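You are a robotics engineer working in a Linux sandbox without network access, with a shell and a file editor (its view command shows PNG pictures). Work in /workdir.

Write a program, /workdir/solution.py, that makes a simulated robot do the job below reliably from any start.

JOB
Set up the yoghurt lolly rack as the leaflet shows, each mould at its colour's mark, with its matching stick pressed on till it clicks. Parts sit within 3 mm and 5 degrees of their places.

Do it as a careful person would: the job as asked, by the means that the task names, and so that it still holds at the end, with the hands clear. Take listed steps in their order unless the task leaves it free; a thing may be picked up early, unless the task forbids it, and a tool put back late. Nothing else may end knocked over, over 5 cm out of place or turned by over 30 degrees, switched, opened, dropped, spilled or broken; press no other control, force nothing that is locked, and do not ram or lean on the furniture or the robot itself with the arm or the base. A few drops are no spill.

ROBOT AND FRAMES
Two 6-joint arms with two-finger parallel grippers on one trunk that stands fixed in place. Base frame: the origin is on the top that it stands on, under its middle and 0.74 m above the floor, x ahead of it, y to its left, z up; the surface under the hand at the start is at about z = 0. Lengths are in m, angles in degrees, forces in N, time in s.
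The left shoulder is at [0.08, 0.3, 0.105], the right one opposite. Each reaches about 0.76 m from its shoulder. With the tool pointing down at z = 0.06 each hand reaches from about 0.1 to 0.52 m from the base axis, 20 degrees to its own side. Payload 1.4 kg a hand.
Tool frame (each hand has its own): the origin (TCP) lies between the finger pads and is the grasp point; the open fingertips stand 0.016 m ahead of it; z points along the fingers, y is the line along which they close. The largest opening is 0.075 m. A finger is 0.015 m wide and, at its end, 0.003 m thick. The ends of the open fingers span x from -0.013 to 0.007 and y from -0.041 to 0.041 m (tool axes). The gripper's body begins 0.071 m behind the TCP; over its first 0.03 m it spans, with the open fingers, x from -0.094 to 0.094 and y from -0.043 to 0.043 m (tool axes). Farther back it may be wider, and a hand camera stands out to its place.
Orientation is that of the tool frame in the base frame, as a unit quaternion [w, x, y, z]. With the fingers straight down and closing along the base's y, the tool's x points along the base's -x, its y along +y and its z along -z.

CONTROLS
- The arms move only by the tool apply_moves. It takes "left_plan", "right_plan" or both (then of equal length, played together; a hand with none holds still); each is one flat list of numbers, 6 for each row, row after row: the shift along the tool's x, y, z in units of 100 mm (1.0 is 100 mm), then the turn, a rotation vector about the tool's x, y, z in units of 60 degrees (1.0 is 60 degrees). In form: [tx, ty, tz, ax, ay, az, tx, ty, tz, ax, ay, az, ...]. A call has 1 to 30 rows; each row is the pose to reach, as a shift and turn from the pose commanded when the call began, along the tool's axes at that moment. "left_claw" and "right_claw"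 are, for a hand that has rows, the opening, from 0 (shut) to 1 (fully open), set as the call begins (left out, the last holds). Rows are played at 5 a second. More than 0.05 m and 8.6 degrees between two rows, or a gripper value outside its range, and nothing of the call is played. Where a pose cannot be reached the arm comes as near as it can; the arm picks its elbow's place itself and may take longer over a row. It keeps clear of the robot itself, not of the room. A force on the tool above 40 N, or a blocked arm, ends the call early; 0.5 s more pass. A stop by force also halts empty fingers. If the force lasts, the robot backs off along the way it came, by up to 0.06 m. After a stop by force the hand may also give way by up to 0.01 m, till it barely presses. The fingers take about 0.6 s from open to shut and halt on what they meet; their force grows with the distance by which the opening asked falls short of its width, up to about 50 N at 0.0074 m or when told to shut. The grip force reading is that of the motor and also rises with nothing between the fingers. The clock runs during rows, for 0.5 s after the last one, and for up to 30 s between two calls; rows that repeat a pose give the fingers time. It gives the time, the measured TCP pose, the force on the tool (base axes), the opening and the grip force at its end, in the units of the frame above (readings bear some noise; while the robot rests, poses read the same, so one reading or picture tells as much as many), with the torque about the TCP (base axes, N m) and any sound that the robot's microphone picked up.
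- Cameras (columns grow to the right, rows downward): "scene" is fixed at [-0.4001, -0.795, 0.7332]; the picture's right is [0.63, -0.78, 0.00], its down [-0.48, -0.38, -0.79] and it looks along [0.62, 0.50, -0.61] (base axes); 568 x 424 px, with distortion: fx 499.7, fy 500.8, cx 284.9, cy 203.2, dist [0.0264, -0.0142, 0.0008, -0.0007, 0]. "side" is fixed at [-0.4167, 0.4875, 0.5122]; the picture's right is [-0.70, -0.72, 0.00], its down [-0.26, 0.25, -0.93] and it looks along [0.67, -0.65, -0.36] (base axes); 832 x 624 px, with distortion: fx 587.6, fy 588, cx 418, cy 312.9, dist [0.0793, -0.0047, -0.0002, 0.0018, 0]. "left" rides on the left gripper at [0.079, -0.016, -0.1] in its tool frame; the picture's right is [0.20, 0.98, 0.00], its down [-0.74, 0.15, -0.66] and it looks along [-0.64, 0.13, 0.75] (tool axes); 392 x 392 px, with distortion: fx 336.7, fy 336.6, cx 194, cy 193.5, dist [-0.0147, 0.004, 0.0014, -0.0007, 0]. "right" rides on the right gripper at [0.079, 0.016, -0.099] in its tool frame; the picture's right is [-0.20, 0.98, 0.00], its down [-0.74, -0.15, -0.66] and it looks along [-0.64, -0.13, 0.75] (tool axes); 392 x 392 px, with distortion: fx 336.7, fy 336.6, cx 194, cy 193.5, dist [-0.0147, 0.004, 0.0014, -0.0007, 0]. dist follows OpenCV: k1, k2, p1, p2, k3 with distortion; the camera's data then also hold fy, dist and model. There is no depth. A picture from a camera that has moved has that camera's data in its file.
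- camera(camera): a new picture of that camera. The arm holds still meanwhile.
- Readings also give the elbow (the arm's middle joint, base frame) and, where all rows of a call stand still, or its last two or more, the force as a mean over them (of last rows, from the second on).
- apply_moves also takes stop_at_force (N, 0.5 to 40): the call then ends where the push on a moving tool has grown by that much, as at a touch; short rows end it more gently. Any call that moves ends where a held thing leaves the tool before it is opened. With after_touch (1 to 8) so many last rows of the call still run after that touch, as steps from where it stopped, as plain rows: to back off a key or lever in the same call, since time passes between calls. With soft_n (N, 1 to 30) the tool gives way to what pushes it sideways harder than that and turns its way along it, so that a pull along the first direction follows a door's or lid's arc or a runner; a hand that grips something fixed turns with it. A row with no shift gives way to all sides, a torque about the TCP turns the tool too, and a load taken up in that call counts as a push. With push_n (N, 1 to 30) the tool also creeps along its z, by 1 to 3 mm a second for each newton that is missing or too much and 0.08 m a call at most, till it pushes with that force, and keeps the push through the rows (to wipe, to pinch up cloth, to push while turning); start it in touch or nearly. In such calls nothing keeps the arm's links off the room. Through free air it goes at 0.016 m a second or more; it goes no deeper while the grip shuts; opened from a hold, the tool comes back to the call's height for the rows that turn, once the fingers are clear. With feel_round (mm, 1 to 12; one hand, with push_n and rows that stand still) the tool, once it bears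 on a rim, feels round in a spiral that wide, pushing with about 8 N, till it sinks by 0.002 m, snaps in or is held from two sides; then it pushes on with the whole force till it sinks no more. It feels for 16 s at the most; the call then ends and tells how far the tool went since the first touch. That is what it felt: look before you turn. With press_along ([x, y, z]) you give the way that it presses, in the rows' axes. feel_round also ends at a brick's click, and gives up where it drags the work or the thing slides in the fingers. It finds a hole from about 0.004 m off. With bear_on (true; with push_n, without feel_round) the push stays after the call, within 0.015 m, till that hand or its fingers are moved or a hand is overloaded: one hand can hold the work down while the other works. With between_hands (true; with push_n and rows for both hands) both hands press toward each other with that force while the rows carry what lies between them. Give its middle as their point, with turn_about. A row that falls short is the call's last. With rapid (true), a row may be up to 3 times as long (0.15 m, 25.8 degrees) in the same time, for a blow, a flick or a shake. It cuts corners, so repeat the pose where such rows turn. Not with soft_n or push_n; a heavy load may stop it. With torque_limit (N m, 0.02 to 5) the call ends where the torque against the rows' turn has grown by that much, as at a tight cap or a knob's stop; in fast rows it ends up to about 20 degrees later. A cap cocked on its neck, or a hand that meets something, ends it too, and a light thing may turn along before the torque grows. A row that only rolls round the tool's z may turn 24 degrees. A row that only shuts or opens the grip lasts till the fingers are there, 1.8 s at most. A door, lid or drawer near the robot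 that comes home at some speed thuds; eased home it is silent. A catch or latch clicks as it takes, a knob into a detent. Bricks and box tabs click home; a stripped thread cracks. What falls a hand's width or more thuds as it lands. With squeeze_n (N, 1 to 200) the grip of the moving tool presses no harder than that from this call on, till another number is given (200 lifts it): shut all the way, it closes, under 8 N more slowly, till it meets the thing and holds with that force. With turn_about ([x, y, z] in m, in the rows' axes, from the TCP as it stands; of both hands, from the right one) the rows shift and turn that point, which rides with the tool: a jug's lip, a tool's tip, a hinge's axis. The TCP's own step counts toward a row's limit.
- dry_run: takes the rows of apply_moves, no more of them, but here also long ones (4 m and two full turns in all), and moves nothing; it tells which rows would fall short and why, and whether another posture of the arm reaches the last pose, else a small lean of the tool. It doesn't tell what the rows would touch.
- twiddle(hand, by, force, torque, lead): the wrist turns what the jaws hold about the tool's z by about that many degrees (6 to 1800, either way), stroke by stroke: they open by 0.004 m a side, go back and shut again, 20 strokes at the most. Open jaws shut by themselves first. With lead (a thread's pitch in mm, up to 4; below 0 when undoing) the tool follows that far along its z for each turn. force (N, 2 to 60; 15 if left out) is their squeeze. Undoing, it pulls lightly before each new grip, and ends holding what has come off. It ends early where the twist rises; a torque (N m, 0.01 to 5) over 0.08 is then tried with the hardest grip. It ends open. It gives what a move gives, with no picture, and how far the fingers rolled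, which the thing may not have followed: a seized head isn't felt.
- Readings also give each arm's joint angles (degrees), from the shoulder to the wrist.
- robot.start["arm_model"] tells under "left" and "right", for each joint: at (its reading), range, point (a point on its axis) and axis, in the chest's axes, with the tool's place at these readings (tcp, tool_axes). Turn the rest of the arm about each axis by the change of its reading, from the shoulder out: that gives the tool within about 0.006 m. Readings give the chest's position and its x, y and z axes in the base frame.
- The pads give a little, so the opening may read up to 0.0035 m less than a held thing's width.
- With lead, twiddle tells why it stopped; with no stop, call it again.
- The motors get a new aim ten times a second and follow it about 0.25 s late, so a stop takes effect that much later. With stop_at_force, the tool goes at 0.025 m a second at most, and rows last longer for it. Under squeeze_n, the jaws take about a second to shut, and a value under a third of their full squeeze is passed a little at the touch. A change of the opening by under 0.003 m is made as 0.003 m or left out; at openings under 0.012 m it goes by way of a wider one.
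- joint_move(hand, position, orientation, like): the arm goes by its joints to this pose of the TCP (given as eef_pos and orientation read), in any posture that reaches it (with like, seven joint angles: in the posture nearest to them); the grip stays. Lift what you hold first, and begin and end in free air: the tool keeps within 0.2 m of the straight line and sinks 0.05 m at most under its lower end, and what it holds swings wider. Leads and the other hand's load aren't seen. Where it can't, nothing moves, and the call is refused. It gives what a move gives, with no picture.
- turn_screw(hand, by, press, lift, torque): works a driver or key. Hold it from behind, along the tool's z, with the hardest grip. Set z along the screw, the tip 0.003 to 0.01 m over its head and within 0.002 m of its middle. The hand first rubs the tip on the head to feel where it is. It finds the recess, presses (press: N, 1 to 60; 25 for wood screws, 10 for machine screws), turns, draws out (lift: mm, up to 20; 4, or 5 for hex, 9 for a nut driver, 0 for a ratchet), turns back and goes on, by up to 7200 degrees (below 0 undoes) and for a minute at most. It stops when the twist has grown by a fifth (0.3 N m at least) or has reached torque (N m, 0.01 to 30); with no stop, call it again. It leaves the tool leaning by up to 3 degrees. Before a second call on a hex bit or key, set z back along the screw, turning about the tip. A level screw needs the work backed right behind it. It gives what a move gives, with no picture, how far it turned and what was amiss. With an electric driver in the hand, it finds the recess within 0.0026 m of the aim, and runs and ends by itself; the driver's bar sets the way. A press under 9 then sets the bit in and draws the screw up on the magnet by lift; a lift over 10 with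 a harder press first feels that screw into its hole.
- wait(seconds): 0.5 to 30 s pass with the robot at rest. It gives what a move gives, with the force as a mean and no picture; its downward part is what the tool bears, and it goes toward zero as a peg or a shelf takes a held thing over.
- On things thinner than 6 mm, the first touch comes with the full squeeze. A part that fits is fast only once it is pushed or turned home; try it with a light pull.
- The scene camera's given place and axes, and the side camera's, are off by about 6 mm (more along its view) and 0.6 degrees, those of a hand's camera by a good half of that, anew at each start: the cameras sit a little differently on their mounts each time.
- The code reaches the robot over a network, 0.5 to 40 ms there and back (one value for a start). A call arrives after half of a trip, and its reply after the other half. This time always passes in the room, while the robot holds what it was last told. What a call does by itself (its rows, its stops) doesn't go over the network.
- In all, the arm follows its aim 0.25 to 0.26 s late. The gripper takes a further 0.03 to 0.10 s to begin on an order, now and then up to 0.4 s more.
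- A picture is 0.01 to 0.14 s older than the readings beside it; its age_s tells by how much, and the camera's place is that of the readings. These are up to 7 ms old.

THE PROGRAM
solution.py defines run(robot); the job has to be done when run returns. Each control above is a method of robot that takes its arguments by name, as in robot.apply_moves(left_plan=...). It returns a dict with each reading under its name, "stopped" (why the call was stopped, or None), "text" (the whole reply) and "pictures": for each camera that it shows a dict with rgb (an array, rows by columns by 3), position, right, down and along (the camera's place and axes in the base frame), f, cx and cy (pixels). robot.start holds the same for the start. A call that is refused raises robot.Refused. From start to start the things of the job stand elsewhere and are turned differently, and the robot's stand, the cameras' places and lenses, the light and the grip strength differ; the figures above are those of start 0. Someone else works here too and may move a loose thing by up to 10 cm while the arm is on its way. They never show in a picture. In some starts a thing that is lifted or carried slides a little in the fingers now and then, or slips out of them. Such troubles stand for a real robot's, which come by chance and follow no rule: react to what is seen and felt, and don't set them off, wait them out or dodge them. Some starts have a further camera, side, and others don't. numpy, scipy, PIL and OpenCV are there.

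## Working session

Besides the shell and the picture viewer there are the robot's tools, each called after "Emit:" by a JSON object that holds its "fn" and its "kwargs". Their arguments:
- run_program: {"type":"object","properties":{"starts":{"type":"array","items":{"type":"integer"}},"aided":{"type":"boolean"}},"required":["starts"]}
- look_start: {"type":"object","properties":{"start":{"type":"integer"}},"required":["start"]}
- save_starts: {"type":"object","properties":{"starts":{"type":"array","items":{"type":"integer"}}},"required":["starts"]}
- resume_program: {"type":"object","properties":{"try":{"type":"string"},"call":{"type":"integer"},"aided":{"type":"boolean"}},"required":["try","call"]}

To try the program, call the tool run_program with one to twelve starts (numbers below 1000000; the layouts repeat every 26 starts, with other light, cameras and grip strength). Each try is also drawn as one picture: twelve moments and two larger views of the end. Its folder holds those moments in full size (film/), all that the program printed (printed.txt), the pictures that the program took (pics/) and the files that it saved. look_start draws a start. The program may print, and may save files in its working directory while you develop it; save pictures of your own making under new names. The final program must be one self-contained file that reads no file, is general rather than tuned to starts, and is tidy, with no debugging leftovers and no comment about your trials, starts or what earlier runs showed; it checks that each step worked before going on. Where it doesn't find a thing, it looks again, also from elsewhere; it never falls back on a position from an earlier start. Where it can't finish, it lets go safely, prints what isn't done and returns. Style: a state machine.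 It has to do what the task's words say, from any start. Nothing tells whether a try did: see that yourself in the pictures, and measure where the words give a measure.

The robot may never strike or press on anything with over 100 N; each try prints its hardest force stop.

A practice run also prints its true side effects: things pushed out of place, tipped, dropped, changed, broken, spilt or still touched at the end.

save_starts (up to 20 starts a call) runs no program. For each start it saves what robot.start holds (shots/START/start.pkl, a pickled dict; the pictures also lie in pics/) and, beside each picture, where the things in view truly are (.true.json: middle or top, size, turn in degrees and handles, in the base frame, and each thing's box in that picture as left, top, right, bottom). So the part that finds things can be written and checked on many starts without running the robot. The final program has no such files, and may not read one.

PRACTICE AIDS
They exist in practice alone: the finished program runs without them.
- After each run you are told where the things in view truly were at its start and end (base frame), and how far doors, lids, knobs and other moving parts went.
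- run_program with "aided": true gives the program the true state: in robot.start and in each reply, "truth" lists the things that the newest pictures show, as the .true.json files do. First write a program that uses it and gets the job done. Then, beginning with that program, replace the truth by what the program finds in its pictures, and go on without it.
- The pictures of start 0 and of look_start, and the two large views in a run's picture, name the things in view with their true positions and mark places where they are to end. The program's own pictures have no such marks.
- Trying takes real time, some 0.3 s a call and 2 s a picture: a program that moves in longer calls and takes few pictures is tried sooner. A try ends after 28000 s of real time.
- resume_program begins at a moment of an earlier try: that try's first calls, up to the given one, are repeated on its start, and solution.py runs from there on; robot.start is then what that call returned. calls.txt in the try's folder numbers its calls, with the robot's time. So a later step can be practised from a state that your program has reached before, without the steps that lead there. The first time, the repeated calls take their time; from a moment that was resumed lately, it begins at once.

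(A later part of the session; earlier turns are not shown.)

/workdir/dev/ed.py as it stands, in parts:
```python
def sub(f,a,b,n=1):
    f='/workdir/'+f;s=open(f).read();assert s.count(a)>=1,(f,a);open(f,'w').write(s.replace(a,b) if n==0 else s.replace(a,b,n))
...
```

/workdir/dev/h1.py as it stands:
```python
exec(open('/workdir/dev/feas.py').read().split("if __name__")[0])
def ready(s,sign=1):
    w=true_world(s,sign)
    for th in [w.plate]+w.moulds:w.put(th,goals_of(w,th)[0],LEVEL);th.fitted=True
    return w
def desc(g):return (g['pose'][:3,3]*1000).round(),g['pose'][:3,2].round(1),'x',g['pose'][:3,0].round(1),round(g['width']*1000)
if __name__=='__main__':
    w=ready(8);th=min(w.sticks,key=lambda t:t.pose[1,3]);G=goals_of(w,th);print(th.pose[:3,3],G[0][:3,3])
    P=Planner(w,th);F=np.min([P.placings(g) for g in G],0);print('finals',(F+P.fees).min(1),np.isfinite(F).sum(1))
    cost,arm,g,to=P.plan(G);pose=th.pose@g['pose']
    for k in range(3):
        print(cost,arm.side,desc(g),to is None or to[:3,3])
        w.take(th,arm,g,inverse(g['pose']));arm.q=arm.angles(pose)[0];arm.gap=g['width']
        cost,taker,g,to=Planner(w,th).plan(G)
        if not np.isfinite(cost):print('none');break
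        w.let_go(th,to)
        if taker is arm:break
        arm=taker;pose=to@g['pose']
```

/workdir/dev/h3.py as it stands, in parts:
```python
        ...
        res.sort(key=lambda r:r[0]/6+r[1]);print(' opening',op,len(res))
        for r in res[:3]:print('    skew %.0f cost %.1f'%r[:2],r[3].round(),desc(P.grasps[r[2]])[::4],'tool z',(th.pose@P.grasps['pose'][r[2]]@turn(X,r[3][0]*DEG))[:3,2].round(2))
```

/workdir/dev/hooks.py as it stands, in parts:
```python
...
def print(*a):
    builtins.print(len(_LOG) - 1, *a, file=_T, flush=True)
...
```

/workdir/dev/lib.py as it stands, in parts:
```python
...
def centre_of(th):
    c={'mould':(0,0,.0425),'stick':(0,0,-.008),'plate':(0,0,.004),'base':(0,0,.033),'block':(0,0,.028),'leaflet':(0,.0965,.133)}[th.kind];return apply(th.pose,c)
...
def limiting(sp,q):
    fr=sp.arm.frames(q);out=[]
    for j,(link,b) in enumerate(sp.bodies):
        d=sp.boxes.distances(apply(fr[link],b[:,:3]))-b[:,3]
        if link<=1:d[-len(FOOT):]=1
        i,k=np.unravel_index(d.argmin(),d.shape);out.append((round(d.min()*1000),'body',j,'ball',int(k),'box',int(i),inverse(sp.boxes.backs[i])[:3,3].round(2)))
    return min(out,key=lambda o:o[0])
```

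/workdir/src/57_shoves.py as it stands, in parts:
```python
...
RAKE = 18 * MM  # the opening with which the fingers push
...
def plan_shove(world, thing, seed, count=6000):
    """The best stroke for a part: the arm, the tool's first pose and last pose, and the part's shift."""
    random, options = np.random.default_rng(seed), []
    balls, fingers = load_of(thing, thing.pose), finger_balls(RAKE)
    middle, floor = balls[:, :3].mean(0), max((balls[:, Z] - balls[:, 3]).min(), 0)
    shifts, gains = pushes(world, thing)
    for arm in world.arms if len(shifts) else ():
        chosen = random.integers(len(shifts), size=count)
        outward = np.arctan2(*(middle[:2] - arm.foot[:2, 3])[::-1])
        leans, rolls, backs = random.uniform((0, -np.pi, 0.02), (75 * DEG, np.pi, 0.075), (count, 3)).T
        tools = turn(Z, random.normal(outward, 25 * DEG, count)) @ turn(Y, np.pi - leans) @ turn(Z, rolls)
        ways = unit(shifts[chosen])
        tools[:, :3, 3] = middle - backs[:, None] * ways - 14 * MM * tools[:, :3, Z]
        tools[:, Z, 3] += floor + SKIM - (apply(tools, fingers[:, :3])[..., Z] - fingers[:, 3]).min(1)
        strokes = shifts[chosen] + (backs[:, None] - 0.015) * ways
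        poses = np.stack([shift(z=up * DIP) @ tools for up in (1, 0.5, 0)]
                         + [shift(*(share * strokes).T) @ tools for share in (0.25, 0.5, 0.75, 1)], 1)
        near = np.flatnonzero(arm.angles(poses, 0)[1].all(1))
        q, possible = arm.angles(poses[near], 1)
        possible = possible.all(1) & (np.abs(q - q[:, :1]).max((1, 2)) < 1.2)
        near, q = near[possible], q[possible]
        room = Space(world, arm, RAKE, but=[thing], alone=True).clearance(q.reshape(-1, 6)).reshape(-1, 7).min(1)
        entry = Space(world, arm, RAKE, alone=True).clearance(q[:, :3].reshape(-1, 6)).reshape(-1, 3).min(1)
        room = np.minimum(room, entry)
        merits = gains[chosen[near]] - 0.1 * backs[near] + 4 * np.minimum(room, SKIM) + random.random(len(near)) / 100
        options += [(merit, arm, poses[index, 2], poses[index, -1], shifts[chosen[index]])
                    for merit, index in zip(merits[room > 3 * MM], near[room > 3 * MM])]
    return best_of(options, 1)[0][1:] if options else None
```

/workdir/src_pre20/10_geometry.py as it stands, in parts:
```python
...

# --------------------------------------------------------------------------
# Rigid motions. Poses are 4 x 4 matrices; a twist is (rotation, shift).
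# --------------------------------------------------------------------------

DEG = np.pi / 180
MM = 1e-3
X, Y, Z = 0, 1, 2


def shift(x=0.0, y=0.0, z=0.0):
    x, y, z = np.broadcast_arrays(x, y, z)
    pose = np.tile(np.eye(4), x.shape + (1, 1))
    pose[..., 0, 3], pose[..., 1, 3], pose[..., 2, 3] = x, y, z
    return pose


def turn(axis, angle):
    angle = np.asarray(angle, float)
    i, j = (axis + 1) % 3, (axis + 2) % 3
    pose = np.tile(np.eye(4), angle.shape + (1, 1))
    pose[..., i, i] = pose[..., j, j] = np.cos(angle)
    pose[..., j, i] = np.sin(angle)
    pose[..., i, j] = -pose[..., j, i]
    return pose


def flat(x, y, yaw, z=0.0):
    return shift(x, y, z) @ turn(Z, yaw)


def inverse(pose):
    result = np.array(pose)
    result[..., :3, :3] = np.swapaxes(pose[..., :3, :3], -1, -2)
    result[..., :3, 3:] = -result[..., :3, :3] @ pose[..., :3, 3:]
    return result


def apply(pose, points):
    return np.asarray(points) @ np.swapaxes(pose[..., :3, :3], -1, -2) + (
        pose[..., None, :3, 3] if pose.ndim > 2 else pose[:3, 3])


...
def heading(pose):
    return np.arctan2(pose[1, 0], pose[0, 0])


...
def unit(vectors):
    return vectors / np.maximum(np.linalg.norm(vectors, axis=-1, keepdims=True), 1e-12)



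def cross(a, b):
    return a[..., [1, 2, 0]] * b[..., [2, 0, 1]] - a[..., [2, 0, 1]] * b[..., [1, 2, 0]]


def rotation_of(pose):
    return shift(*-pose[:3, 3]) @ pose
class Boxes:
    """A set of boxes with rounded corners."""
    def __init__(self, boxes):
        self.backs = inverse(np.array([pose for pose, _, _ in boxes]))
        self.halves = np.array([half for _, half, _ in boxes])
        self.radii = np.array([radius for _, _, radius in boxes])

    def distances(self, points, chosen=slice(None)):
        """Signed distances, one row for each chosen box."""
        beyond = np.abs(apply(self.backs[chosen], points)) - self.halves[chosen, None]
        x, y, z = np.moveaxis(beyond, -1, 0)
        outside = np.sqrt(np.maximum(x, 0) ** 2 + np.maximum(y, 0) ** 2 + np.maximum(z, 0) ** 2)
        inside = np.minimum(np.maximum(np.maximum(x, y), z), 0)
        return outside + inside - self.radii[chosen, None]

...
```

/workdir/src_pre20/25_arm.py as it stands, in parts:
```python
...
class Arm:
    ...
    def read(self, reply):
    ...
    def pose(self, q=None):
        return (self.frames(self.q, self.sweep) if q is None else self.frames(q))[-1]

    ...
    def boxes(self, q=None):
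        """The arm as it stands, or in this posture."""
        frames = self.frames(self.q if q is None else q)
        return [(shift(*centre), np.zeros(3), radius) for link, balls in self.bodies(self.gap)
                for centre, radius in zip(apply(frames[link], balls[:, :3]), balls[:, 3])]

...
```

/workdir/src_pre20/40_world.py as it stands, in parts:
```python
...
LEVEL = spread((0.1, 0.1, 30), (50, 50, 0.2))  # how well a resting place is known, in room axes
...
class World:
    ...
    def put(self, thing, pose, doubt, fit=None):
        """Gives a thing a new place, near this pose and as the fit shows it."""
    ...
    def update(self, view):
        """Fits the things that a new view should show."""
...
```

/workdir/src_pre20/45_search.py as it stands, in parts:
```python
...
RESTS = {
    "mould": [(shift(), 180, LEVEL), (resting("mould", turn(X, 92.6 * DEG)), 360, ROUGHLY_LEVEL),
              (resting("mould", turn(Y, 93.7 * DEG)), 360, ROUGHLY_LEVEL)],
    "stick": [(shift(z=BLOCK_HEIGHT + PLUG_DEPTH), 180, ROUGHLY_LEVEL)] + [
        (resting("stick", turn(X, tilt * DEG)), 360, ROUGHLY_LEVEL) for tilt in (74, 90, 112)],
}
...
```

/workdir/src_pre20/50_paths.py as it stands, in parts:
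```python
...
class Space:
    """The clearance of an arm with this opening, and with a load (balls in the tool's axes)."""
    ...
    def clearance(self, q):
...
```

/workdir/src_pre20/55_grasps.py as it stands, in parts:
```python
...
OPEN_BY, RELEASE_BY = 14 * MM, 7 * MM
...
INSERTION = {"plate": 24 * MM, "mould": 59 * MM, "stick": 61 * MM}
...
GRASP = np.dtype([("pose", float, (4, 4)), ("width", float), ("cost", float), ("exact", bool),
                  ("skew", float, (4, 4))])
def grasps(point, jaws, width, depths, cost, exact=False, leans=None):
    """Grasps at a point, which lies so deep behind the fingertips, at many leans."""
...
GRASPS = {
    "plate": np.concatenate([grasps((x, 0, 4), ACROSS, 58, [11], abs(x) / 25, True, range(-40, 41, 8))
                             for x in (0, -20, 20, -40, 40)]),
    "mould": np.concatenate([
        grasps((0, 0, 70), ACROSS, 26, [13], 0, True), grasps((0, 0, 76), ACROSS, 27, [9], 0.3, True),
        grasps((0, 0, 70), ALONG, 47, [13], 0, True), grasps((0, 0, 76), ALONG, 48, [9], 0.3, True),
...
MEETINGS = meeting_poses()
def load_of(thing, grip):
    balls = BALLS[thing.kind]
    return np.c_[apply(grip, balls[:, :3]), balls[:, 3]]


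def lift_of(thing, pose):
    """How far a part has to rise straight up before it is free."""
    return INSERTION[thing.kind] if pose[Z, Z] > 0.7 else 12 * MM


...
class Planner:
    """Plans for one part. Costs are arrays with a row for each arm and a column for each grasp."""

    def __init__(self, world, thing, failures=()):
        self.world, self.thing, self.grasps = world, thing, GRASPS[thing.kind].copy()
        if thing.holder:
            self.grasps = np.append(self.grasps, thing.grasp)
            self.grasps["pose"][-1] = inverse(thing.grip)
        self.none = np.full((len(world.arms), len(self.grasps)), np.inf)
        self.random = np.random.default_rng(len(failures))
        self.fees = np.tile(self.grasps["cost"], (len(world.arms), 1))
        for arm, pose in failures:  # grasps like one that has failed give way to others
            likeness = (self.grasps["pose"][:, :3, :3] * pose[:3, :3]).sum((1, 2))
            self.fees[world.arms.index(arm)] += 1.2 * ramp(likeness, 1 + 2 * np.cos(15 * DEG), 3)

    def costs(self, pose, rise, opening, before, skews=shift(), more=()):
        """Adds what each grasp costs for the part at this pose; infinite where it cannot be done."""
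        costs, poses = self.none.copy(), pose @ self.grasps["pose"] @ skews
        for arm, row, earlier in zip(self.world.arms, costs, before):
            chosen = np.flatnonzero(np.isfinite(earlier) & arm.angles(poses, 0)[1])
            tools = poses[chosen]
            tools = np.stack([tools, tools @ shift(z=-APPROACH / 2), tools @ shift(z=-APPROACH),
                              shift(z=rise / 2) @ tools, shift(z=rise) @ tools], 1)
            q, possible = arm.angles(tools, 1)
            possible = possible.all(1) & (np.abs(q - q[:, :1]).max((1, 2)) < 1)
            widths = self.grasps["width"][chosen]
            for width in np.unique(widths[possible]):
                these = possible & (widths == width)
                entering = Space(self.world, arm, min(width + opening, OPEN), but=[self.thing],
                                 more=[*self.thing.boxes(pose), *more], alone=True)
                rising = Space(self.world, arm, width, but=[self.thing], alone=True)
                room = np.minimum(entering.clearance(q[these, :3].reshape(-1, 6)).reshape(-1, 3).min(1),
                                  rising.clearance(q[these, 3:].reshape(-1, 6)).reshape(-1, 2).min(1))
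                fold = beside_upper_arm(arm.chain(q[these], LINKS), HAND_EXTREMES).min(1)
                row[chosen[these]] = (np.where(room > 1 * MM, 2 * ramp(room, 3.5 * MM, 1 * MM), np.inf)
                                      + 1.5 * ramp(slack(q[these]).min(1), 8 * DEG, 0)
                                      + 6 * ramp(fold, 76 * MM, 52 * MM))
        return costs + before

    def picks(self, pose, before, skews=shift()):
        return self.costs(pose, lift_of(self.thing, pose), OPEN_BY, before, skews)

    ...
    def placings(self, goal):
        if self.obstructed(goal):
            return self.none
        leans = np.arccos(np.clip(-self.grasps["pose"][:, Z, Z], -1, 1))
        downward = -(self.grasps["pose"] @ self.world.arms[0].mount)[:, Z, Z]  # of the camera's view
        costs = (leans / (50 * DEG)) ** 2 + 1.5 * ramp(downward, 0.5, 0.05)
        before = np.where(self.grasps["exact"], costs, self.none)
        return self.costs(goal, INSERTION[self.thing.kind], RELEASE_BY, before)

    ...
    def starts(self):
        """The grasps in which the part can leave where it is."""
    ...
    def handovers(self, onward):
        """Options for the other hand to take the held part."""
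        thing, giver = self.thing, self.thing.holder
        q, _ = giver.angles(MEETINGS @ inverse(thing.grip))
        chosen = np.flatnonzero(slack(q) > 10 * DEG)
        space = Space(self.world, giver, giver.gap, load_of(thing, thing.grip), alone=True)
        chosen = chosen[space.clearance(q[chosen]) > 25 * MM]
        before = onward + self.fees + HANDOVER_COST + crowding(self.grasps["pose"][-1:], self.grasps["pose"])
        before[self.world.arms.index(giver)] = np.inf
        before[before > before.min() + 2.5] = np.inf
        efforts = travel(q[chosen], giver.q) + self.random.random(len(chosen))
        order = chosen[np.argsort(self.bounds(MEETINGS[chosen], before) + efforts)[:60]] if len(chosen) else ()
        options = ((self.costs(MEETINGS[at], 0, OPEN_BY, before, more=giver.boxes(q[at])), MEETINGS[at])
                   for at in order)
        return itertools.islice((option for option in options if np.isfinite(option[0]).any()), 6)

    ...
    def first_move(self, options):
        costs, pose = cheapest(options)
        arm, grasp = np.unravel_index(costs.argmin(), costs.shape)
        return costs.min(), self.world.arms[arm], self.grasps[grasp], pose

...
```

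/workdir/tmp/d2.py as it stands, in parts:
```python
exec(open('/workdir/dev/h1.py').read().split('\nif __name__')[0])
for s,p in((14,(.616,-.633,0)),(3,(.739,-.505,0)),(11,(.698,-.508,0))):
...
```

View /workdir/runs/018_start14/film/11_684s.png

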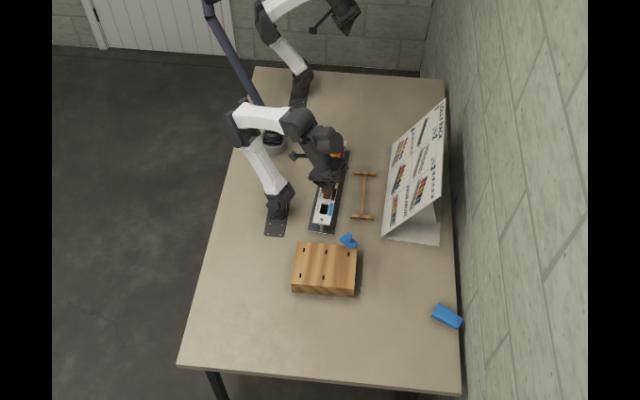

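```bash
cd /workdir && cat > tmp/d1.py <<'EOF'
exec(open('/workdir/dev/h1.py').read().split('\nif __name__')[0])
src=open('/workdir/src/57_shoves.py').read().replace("        room = np.minimum(room, entry)\n","        print(arm.side,len(shifts),len(near),(room>.003).sum(),(entry>.003).sum(),np.sort(room)[-5:],np.sort(np.minimum(room,entry))[-5:]);D.update(locals())\n        room = np.minimum(room, entry)\n")
D={};exec(src)
for s in (11,3):
    w=ready(s);th=min(w.sticks,key=lambda t:np.linalg.norm(t.pose[:2,3]-[.7,-.51]))
    if s==3:w.put(th,flat(.739,-.505,0)@RESTS['stick'][1][0],LEVEL)
    plan_shove(w,th,0,30000)
    print(D['floor'],D['middle'],w.block.pose[:3,3],heading(w.block.pose)/DEG,th.pose[:3,2])
    q=D['q'];sp=Space(w,w.arms[1],RAKE,but=[th],alone=True)
    for i in np.argsort(-sp.clearance(q[:,2]))[:100:12]:print('%.0f'%(np.arccos(-D['poses'][D['near'][i],2,2,2])/DEG),D['shifts'][D['chosen'][D['near'][i]]],[limiting(sp,q[i,k])[::2] for k in (2,6)],D['entry'][i].round(3))
EOF
python tmp/d1.py
```

```text
left 91 0 0 0 [] []
right 91 5258 0 18 [-0.006 -0.006 -0.004 -0.004  0.001] [-0.007 -0.007 -0.005 -0.004 -0.003]
0.00014999999999999823 [ 0.696 -0.509  0.017] [ 0.608 -0.41   0.   ] -45.0 [-0.857 -0.515  0.   ]
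66 [0.015 0.026 0.   ] [(6, 5, 42, 44), (-18, 4, 0, 14)] 0.006
55 [0.038 0.065 0.   ] [(6, 5, 42, 44), (-31, 3, 21, 14)] 0.005
63 [0.019 0.023 0.   ] [(4, 3, 6, 44), (-20, 3, 21, 14)] 0.004
55 [0.038 0.032 0.   ] [(0, 3, 6, 38), (-30, 3, 21, 14)] -0.0
69 [0.023 0.019 0.   ] [(-2, 4, 0, 14), (-19, 3, 21, 14)] -0.002
63 [0.038 0.032 0.   ] [(-3, 5, 33, 14), (-34, 3, 21, 14)] -0.003
66 [0.005 0.03  0.   ] [(-4, 3, 6, 44), (-28, 3, 21, 14)] -0.004
59 [0.07  0.026 0.   ] [(-5, 3, 6, 38), (-2, 3, 21, 14)] -0.005
45 [0.019 0.023 0.   ] [(-6, 5, 32, 14), (-19, 3, 11, 14)] -0.006
left 91 0 0 0 [] []
right 91 2404 0 7 [-0.001 -0.001 -0.001 -0.001  0.003] [-0.002 -0.002 -0.002 -0.001 -0.001]
0 [ 0.739 -0.507  0.015] [ 0.693 -0.364  0.   ] -63.0 [ 0.    -0.961  0.276]
60 [0.01  0.028 0.   ] [(6, 3, 15, 32), (-12, 5, 9, 14)] -0.0
58 [0.015 0.026 0.   ] [(3, 3, 20, 32), (-20, 3, 15, 14)] 0.003
68 [0.028 0.01  0.   ] [(1, 4, 0, 14), (-35, 4, 0, 14)] -0.003
53 [0.023 0.019 0.   ] [(-1, 3, 21, 32), (5, 3, 21, 14)] -0.001
66 [-0.049 -0.009  0.   ] [(-2, 3, 6, 44), (-13, 3, 11, 32)] -0.009
56 [ 0.028 -0.01   0.   ] [(-3, 4, 0, 14), (-3, 4, 0, 14)] -0.003
64 [0.015 0.026 0.   ] [(-4, 3, 15, 32), (-37, 5, 5, 14)] -0.004
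75 [ 0.023 -0.019  0.   ] [(-5, 3, 6, 44), (-5, 3, 6, 44)] -0.005
74 [0.019 0.023 0.   ] [(-6, 3, 6, 44), (-6, 3, 6, 44)] -0.006
```

```bash
cd /workdir && cat > tmp/e1.py <<'EOF'
exec(open('/workdir/dev/ed.py').read())
open('src/57_shoves.py','w').write('''

# --------------------------------------------------------------------------
# Pushing a part that cannot be taken where it is.
# --------------------------------------------------------------------------

FINGERTIP = 14 * MM  # along the tool's z
STROKES = np.array([apply(turn(Z, angle * DEG), (length * MM, 0, 0))
                    for angle in range(0, 360, 10) for length in (25, 45, 65)])


def pokes(world, thing, random, count=40000):
    """Grasps of nothing, with the fingertips close beside a part."""
    middle = load_of(thing, thing.pose)[:, :3].mean(0)
    tips = middle + random.uniform((-0.06, -0.06, -0.04), (0.06, 0.06, 0.01), (count, 3))
    tips = tips[(np.abs(Boxes(thing.boxes()).distances(tips).min(0) - 12 * MM) < 5 * MM) & (tips[:, Z] > 6 * MM)]
    outward = min((middle[:2] - arm.foot[:2, 3] for arm in world.arms), key=np.linalg.norm)
    yaws, leans, rolls = random.uniform((-40, 0, -180), (40, 75, 180), (len(tips), 3)).T * DEG
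    tools = (flat(*tips.T[:2], np.arctan2(*outward[::-1]) + yaws, tips[:, Z])
             @ turn(Y, np.pi - leans) @ turn(Z, rolls) @ shift(z=-FINGERTIP))
    return np.array([(pose, 0, 0, False, shift()) for pose in inverse(thing.pose) @ tools], GRASP)


def handiness(world, thing, points):
    """How good these places are for a part: at an easy reach, in the open, and toward the rack."""
    reach = np.min([np.linalg.norm(points[:, :2] - arm.foot[:2, 3], axis=1) for arm in world.arms], 0)
    room = Boxes(world.boxes([thing])).distances(points).min(0)
    to_rack = np.linalg.norm(points - world.base.pose[:3, 3], axis=1)
    return np.minimum(room, 0.11) - np.maximum(np.abs(reach - 0.38), 0.1) - 0.15 * to_rack


def plan_shove(world, thing, failures):
    """The best push for a part: its cost, the arm, the grasp that it begins with, and the stroke."""
    planner = Planner(world, thing, failures, pokes(world, thing, np.random.default_rng(len(failures))))
    entries = planner.costs(thing.pose, np.zeros(3), OPEN_BY, planner.fees)
    balls, room = load_of(thing, thing.pose), Boxes(world.boxes([thing]))
    middle, tips = balls[:, :3].mean(0), apply(thing.pose @ planner.grasps["pose"], [(0, 0, FINGERTIP)])[:, 0]
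    gains = handiness(world, thing, middle + STROKES) - handiness(world, thing, middle[None])
    options = [(planner.none, None)]
    for stroke, gain in zip(STROKES[gains > 0], gains[gains > 0]):
        gaps = [(room.distances(balls[:, :3] + share * stroke) - balls[:, 3]).min() for share in np.linspace(0, 1, 5)]
        if min(gaps) < min(gaps[0] - 1 * MM, 5 * MM):
            continue
        way = unit(stroke)
        meets = np.any([Boxes(thing.boxes()).distances(tips + way * step * MM) < 0 for step in range(8, 22, 3)], (0, 1))
        off_centre = np.abs(cross(middle - tips, way)[:, Z])
        before = np.where(meets & np.isfinite(entries), planner.fees + off_centre / 0.012 - gain / 0.012, np.inf)
        options.append((planner.costs(thing.pose, stroke, OPEN_BY, before), stroke))
    return planner.first_move(options)
''')
f='src/55_grasps.py'
sub(f,'''    def __init__(self, world, thing, failures=()):
        self.world, self.thing, self.grasps = world, thing, GRASPS[thing.kind].copy()
''','''    def __init__(self, world, thing, failures=(), choice=None):
        self.world, self.thing, self.grasps = world, thing, GRASPS[thing.kind].copy() if choice is None else choice
''')
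sub(f,'''    def costs(self, pose, rise, opening, before, skews=shift(), more=()):
        """Adds what each grasp costs for the part at this pose; infinite where it cannot be done."""''',
'''    def costs(self, pose, stroke, opening, before, skews=shift(), more=()):
        """Adds what it costs to take each grasp at this pose and move by the stroke; infinite if it cannot be done."""''')
sub(f,"shift(z=rise / 2) @ tools, shift(z=rise) @ tools], 1)","shift(*stroke / 2) @ tools, shift(*stroke) @ tools], 1)")
sub(f,"rising = Space(","leaving = Space(")
sub(f,"  rising.clearance","  leaving.clearance")
sub(f,"self.costs(pose, lift_of(self.thing, pose), OPEN_BY","self.costs(pose, lift_of(self.thing, pose) * UP, OPEN_BY")
sub(f,"self.costs(goal, INSERTION[self.thing.kind], RELEASE_BY","self.costs(goal, INSERTION[self.thing.kind] * UP, RELEASE_BY")
sub(f,"self.costs(MEETINGS[at], 0, OPEN_BY","self.costs(MEETINGS[at], 0 * UP, OPEN_BY")
sub('src/10_geometry.py',"X, Y, Z = 0, 1, 2\n","X, Y, Z = 0, 1, 2\nUP = np.array([0.0, 0.0, 1.0])\n")
sub('src/10_geometry.py',"\n\n\n\ndef cross","\n\n\ndef cross")
sub('src/57_shoves.py',"np.zeros(3), OPEN_BY","0 * UP, OPEN_BY")
EOF
python tmp/e1.py; cat > dev/sh1.py <<'EOF'
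exec(open('/workdir/dev/h1.py').read().split('\nif __name__')[0])
def trial(w,th,rng,verbose=True):
    out=[]
    for k in range(6):
        P=Planner(w,th);st=P.starts().min();t0=time.time()
        if np.isfinite(st):out.append('pick %.1f'%st);return k,out
        cost,arm,g,d=plan_shove(w,th,[(w.arms[0],shift())]*k)
        if not np.isfinite(cost):out.append('NONE');return -1,out
        f=arm.foot[:2,3];a=th.pose@g['pose']
        out.append('%s %.1f r%.3f->%.3f d%s lean%.0f z%.0f (%.0fs)'%(arm.side[0],cost,np.linalg.norm(th.pose[:2,3]-f),np.linalg.norm(th.pose[:2,3]+d[:2]-f),(d[:2]*1000).round(),np.arccos(-a[2,2])/DEG,apply(a,(0,0,.014))[2]*1000,time.time()-t0))
        c=centre_of(th);w.put(th,shift(*d*.6)@shift(*c)@turn(Z,rng.normal()*.5)@shift(*-c)@th.pose,LEVEL)
    return -1,out
if __name__=='__main__':
    rng=np.random.default_rng(0)
    w=ready(11);th=min(w.sticks,key=lambda t:np.linalg.norm(t.pose[:2,3]-[.7,-.51]));print(trial(w,th,rng))
    for s,kind,xy in((14,'mould',(.5,-.76)),(3,'stick',(.739,-.505))):
        for yaw in range(0,360,60):
            w=ready(s);th=w.sticks[0] if kind=='stick' else w.moulds[0];th.fitted=False
            w.put(th,flat(*xy,yaw*DEG)@RESTS[kind][1][0],LEVEL);print(s,yaw,*trial(w,th,rng),flush=True)
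EOF
python dev/sh1.py
```

```text
(-1, ['NONE'])
14 0 0 ['pick 1.4']
14 60 0 ['pick 4.5']
14 120 2 ['r -1.9 r0.628->0.580 d[ 0. 65.] lean52 z22 (1s)', 'r -3.2 r0.601->0.547 d[-11.  64.] lean41 z19 (1s)', 'pick 4.5']
14 180 0 ['pick 3.5']
14 240 0 ['pick 3.3']
14 300 3 ['r -2.7 r0.648->0.598 d[-11.  64.] lean62 z24 (1s)', 'r -2.9 r0.604->0.564 d[ 0. 65.] lean51 z23 (1s)', 'r -2.4 r0.577->0.541 d[ 0. 65.] lean35 z18 (1s)', 'pick 3.1']
3 0 -1 ['NONE']
3 60 -1 ['NONE']
3 120 -1 ['NONE']
3 180 -1 ['NONE']
3 240 0 ['pick 8.4']
3 300 0 ['pick 3.4']
```

```bash
cd /workdir && cat > tmp/d1.py <<'EOF'
exec(open('/workdir/dev/h1.py').read().split('\nif __name__')[0])
for s in (11,3):
    w=ready(s);th=min(w.sticks,key=lambda t:np.linalg.norm(t.pose[:2,3]-[.7,-.51]))
    if s==3:w.put(th,flat(.739,-.505,0)@RESTS['stick'][1][0],LEVEL)
    G=pokes(w,th,np.random.default_rng(0),400000);P=Planner(w,th,(),G);E=P.costs(th.pose,0*UP,OPEN_BY,P.fees)[1];ok=np.isfinite(E)
    print(s,len(G),ok.sum())
    T=th.pose@G['pose'][ok];tips=apply(T,[(0,0,.014)])[:,0];mid=load_of(th,th.pose)[:,:3].mean(0)
    print('block frame mid',apply(inverse(w.block.pose),mid),'foot',apply(inverse(w.block.pose),w.arms[1].foot[:3,3]),'axis',(inverse(w.block.pose)@th.pose)[:3,2])
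    for t,tip in list(zip(T,tips))[:14]:print(((inverse(w.block.pose)[:3,:3]@(tip-mid))*1000).round(),'lean %.0f'%(np.arccos(-t[2,2])/DEG),'x',t[:3,0].round(1))
    gains=handiness(w,th,mid+STROKES)-handiness(w,th,mid[None]);P=Planner(w,th,(),G[ok])
    for st,g in zip(STROKES[::3],gains[::3]):
        way=unit(st);meets=np.any([Boxes(th.boxes()).distances(tips+way*k*MM)<0 for k in range(8,22,3)],(0,1))
        c=P.costs(th.pose,st,OPEN_BY,np.where(meets,P.fees,np.inf))[1]
        if meets.any():print((inverse(w.block.pose)[:3,:3]@st*1000).round()[:2],'%.0f'%(g*1000),meets.sum(),np.isfinite(c).sum(),end=' | ')
    print()
EOF
python tmp/d1.py
```

```text
11 44354 110
block frame mid [ 0.132 -0.008  0.017] foot [-0.465 -0.31   0.   ] axis [-0.242 -0.97   0.   ]
[-12. -53.   9.] lean 35 x [0.2 1.  0.1]
[ 27. -29.   9.] lean 57 x [0.2 0.9 0.4]
[  1. -54.   6.] lean 46 x [-0.4 -0.8 -0.5]
[ -6. -57.  -3.] lean 58 x [-0.3  0.9 -0.1]
[  2. -52.  -6.] lean 46 x [0.3 0.8 0.5]
[ -5. -53.   7.] lean 32 x [-0.4 -0.9 -0.2]
[-11. -55.   6.] lean 34 x [ 0.1  1.  -0.3]
[  2. -60.   2.] lean 34 x [ 0.4  0.9 -0.3]
[-14. -52.   8.] lean 33 x [-0.5 -0.8 -0.3]
[ -7. -56.  -9.] lean 29 x [0.7 0.6 0.4]
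[ 11. -50.  10.] lean 48 x [-0.1  0.9 -0.3]
[  3. -55.   4.] lean 32 x [0.5 0.9 0.1]
[  2. -61.   1.] lean 50 x [ 0.1  1.  -0.2]
[-12. -59.   5.] lean 27 x [0.5 0.8 0.2]
[18. 18.] -9 5 3 | [14. 20.] -11 6 2 | [11. 23.] -12 8 1 | [ 6. 24.] -12 12 1 | [ 2. 25.] -13 18 1 | [-2. 25.] -13 27 9 | [-6. 24.] -12 29 14 | [-11.  23.] -11 29 13 | [-14.  20.] -10 27 10 | [-18.  18.] -9 17 5 | [-20.  14.] -7 12 2 | [-23.  11.] -5 8 2 | [-24.   6.] -3 3 2 | [-25.   2.] -0 2 1 | [20. 14.] -8 3 1 | 
3 38922 84
block frame mid [ 0.149 -0.024  0.015] foot [-0.344 -0.535  0.   ] axis [ 0.856 -0.436  0.276]
[ -1. -41.   9.] lean 49 x [-0.4  0.6 -0.7]
[ 19. -35.   7.] lean 62 x [-0.3  0.8 -0.5]
[ 32. -38.   3.] lean 63 x [-0.1  1.  -0.2]
[ 40. -37.   9.] lean 59 x [ 0.7  0.7 -0. ]
[ 13. -36.  -1.] lean 50 x [ 0.5  0.8 -0.2]
[-23. -29.   8.] lean 66 x [-0.4  0.8 -0.4]
[-24. -31.  -1.] lean 55 x [-0.5  0.6 -0.7]
[ 16. -36.  10.] lean 51 x [ 0.5  0.8 -0.3]
[ -5. -45.   5.] lean 45 x [0.1 1.  0. ]
[  3. -30.   8.] lean 53 x [ 0.3  0.9 -0.2]
[ -2. -42.   5.] lean 49 x [ 0.  -0.9 -0.3]
[ 43. -44.  10.] lean 57 x [-0.4  0.5 -0.8]
[ 17. -36.   3.] lean 43 x [ 0.4  0.9 -0. ]
[-38.  -2.   4.] lean 55 x [-0.6  0.4 -0.7]
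[11. 22.] -16 16 2 | [ 7. 24.] -18 15 0 | [ 3. 25.] -20 22 3 | [-1. 25.] -21 27 4 | [-6. 24.] -21 28 4 | [-10.  23.] -21 26 10 | [-14.  21.] -20 22 11 | [-17.  18.] -19 17 8 | [-20.  15.] -17 13 8 | [-22.  11.] -14 6 4 | [-24.   7.] -11 2 1 | [ 14. -21.] 19 1 1 | [ 17. -18.] 18 1 0 | [ 20. -15.] 16 1 0 | [ 22. -11.] 13 3 2 | [24. -7.] 10 5 3 | [25. -3.] 7 8 4 | [25.  1.] 3 8 4 | [24.  6.] -0 11 2 | [23. 10.] -4 11 3 | [21. 14.] -7 13 2 | [18. 17.] -10 14 2 | [15. 20.] -13 14 2 | 
```

```bash
cd /workdir && cat > tmp/d1.py <<'EOF'
exec(open('/workdir/dev/h1.py').read().split('\nif __name__')[0])
def pinches(world, thing, random, count=400000):
    middle = load_of(thing, thing.pose)[:, :3].mean(0)
    tips = middle + random.uniform((-0.06, -0.06, -0.04), (0.06, 0.06, 0.02), (count, 3))
    tips = tips[(Boxes(thing.boxes()).distances(tips).min(0) < -1 * MM)]
    outward = min((middle[:2] - arm.foot[:2, 3] for arm in world.arms), key=np.linalg.norm)
    yaws, leans, rolls = random.uniform((-50, 0, -180), (50, 80, 180), (len(tips), 3)).T * DEG
    tools = (flat(*tips.T[:2], np.arctan2(*outward[::-1]) + yaws, tips[:, Z])
             @ turn(Y, np.pi - leans) @ turn(Z, rolls) @ shift(z=-0.011))
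    return np.array([(pose, random.choice([.008,.021,.034]), 0, False, shift()) for pose in inverse(thing.pose) @ tools], GRASP)
for s,yaw in ((11,0),(3,0),(3,60),(3,120),(3,180)):
    w=ready(s);th=min(w.sticks,key=lambda t:np.linalg.norm(t.pose[:2,3]-[.7,-.51]))
    if s==3:w.put(th,flat(.739,-.505,yaw*DEG)@RESTS['stick'][1][0],LEVEL)
    G=pinches(w,th,np.random.default_rng(0),2000000);P=Planner(w,th,(),G);E=P.costs(th.pose,.012*UP,OPEN_BY,P.fees)[1];ok=np.isfinite(E)
    print(s,yaw,len(G),ok.sum(),'r %.3f'%np.linalg.norm(th.pose[:2,3]-w.arms[1].foot[:2,3]))
    G=G[ok];sk=np.arccos(np.abs(G['pose'][:,:2,1]).max(1))/DEG
    for i in np.argsort(sk)[:5]:g=G[i];print('   tip',(apply(g['pose'],(0,0,.011))*1000).round(),'closing',g['pose'][:3,1].round(2),'skew %.0f'%sk[i],'z',g['pose'][:3,2].round(2),g['width'],'cost %.1f'%E[ok][i])
EOF
python tmp/d1.py
```

```text
11 0 24985 1 r 0.666
   tip [-2.  3. 31.] closing [ 0.01  0.69 -0.73] skew 47 z [ 0.33 -0.69 -0.64] 0.021 cost 2.0
3 0 24786 9 r 0.711
   tip [-8. -1. 24.] closing [0.46 0.84 0.27] skew 32 z [ 0.88 -0.42 -0.2 ] 0.021 cost 3.3
   tip [ 1. -1. 31.] closing [0.42 0.82 0.39] skew 35 z [ 0.87 -0.48  0.08] 0.021 cost 0.6
   tip [-9. -1. 30.] closing [-0.47 -0.81 -0.36] skew 36 z [ 0.83 -0.25 -0.51] 0.008 cost 2.0
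   tip [-4. -2. 38.] closing [0.48 0.8  0.36] skew 37 z [ 0.83 -0.55  0.13] 0.021 cost 0.0
   tip [ 7.  1. 30.] closing [0.56 0.8  0.22] skew 37 z [ 0.79 -0.59  0.15] 0.021 cost 1.4
3 60 24843 1 r 0.717
   tip [-14.   9.  -1.] closing [0.12 0.59 0.8 ] skew 54 z [ 0.26 -0.79  0.55] 0.021 cost 0.6
3 120 24704 0 r 0.714
3 180 24805 0 r 0.707
```

```bash
cd /workdir && cat > src/57_shoves.py <<'EOF'


# --------------------------------------------------------------------------
# A part that no grasp can take where it lies is dragged or pushed a little way.
# --------------------------------------------------------------------------

FINGERTIP = 12 * MM  # along the tool's z
STROKES = np.array([apply(turn(Z, angle * DEG), (length * MM, 0, 0))
                    for angle in range(0, 360, 10) for length in (25, 45, 70)])


def pokes(world, thing, arm, random, count=30000):
    """Poses of the tool that the arm has room for, with the fingertips on a part or close beside it."""
    middle, part = load_of(thing, thing.pose)[:, :3].mean(0), Boxes(thing.boxes())
    space, outward = Space(world, arm, 0, but=[thing], alone=True), np.arctan2(*(middle - arm.foot[:3, 3])[1::-1])
    yaws, leans, rolls = random.uniform((-50, 0, -180), (50, 80, 180), (count, 3)).T * DEG
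    tips = shift(*random.normal(middle, (0.025, 0.025, 0.01), (count, 3)).T)
    tips = tips @ turn(Z, outward + yaws) @ turn(Y, np.pi - leans) @ turn(Z, rolls)
    for copies in (20, 1):
        tips = tips[part.distances(tips[:, :3, 3]).min(0) < 16 * MM]
        q, possible = arm.angles(tips @ shift(z=-FINGERTIP), 1)
        tips = tips[possible][space.clearance(q[possible]) > 2 * MM]
        if copies > 1:
            tips = np.repeat(tips[:count // 30], max(copies, count // 2 // max(len(tips), 1)), 0)
            angles, offsets = random.normal(size=(2, 3, len(tips)))
            tips = tips @ shift(*offsets * 7 * MM) @ turn(X, angles[0] / 15) @ turn(Y, angles[1] / 15) @ turn(Z, angles[2] / 8)
    return tips


def handiness(world, thing, points):
    """How good these places are for a part: at an easy reach, in the open, and toward the rack."""
    reach = np.min([np.linalg.norm(points[:, :2] - arm.foot[:2, 3], axis=1) for arm in world.arms], 0)
    room = Boxes(world.boxes([thing])).distances(points).min(0)
    to_rack = np.linalg.norm(points - world.base.pose[:3, 3], axis=1)
    return np.minimum(room, 0.11) - np.maximum(np.abs(reach - 0.38), 0.1) - 0.15 * to_rack


def plan_shove(world, thing, failures):
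    """The best way to shift a part: its cost, the arm, the grasp that it begins with, and the stroke."""
    random, part, room = np.random.default_rng(len(failures)), Boxes(thing.boxes()), Boxes(world.boxes([thing]))
    tips = np.vstack([pokes(world, thing, arm, random) for arm in world.arms])
    pinching = part.distances(tips[:, :3, 3]).min(0) < 0
    choice = np.zeros(len(tips), GRASP)
    choice["pose"], choice["skew"] = inverse(thing.pose) @ tips @ shift(z=-FINGERTIP), shift()
    choice["width"] = pinching * random.choice((0.01, 0.02, 0.032, 0.045), len(tips))
    choice["cost"] = pinching * np.arccos(np.abs(choice["pose"][:, :2, Y]).max(1)) / (15 * DEG)
    planner = Planner(world, thing, failures, choice)
    usable = np.isfinite(planner.costs(thing.pose, 0 * UP, OPEN_BY, planner.fees)).any(0)
    planner, tips, pinching = Planner(world, thing, failures, choice[usable]), tips[usable, :3, 3], pinching[usable]
    balls, options = load_of(thing, thing.pose), []
    middle = balls[:, :3].mean(0)
    gains = handiness(world, thing, middle + STROKES) - handiness(world, thing, middle[None])
    for stroke, gain in zip(STROKES[gains > 0], gains[gains > 0]):
        gaps = [(room.distances(balls[:, :3] + share * stroke) - balls[:, 3]).min() for share in np.linspace(0, 1, 5)]
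        if min(gaps) < min(gaps[0] - 1 * MM, 5 * MM):
            continue
        way = unit(stroke)
        meeting = np.any([part.distances(tips + way * step * MM) < 0 for step in range(2, 22, 3)], (0, 1))
        off_centre = np.where(meeting, 1.5 + np.abs(cross(middle - tips, way)[:, Z]) / 0.012, np.inf)
        before = planner.fees + np.where(pinching, 0, off_centre) - gain / 0.012
        before[before > np.sort(before.min(0))[:150].max(initial=-np.inf)] = np.inf
        options.append((planner.costs(thing.pose, stroke, OPEN_BY, before), stroke))
    return planner.first_move(options) if options and usable.any() else (np.inf, None, None, None)
EOF
sed -i "s/out.append('%s %.1f r/out.append('w%.0f '%(g['width']*1000)+'sk%.0f '%(g['cost']*15)+'%s %.1f r/" dev/sh1.py; python dev/sh1.py
```

```text
(1, ['w20 sk40 r 0.8 r0.666->0.632 d[-54. -45.] lean51 z20 (3s)', 'pick 4.0'])
14 0 0 ['pick 1.4']
14 60 0 ['pick 4.5']
14 120 1 ['w45 sk27 r -4.7 r0.628->0.568 d[-12.  69.] lean34 z24 (7s)', 'pick 4.3']
14 180 0 ['pick 3.5']
14 240 0 ['pick 3.3']
14 300 3 ['w45 sk22 r -5.1 r0.648->0.594 d[-12.  69.] lean41 z26 (8s)', 'w45 sk21 r -3.9 r0.602->0.550 d[-12.  69.] lean21 z27 (10s)', 'w45 sk20 r -4.0 r0.568->0.529 d[ 0. 70.] lean20 z25 (8s)', 'pick 1.9']
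3 0 2 ['w10 sk31 r -2.8 r0.711->0.666 d[-61. -35.] lean60 z26 (5s)', 'w45 sk35 r -0.0 r0.685->0.643 d[-45.   0.] lean63 z31 (5s)', 'pick 5.0']
3 60 2 ['w10 sk52 r -1.4 r0.717->0.671 d[-61. -35.] lean57 z32 (4s)', 'w45 sk25 r 0.6 r0.688->0.649 d[-44.  -8.] lean51 z14 (5s)', 'pick 1.4']
3 120 2 ['w20 sk47 r 0.4 r0.714->0.701 d[-35. -61.] lean59 z24 (3s)', 'w32 sk54 r 1.2 r0.708->0.638 d[-66.  24.] lean51 z29 (5s)', 'pick 2.0']
3 180 2 ['w20 sk43 r -1.9 r0.707->0.661 d[-61. -35.] lean53 z29 (4s)', 'w45 sk34 r -0.1 r0.679->0.636 d[-45.   0.] lean45 z29 (5s)', 'pick 5.9']
3 240 0 ['pick 8.4']
3 300 0 ['pick 3.4']
```

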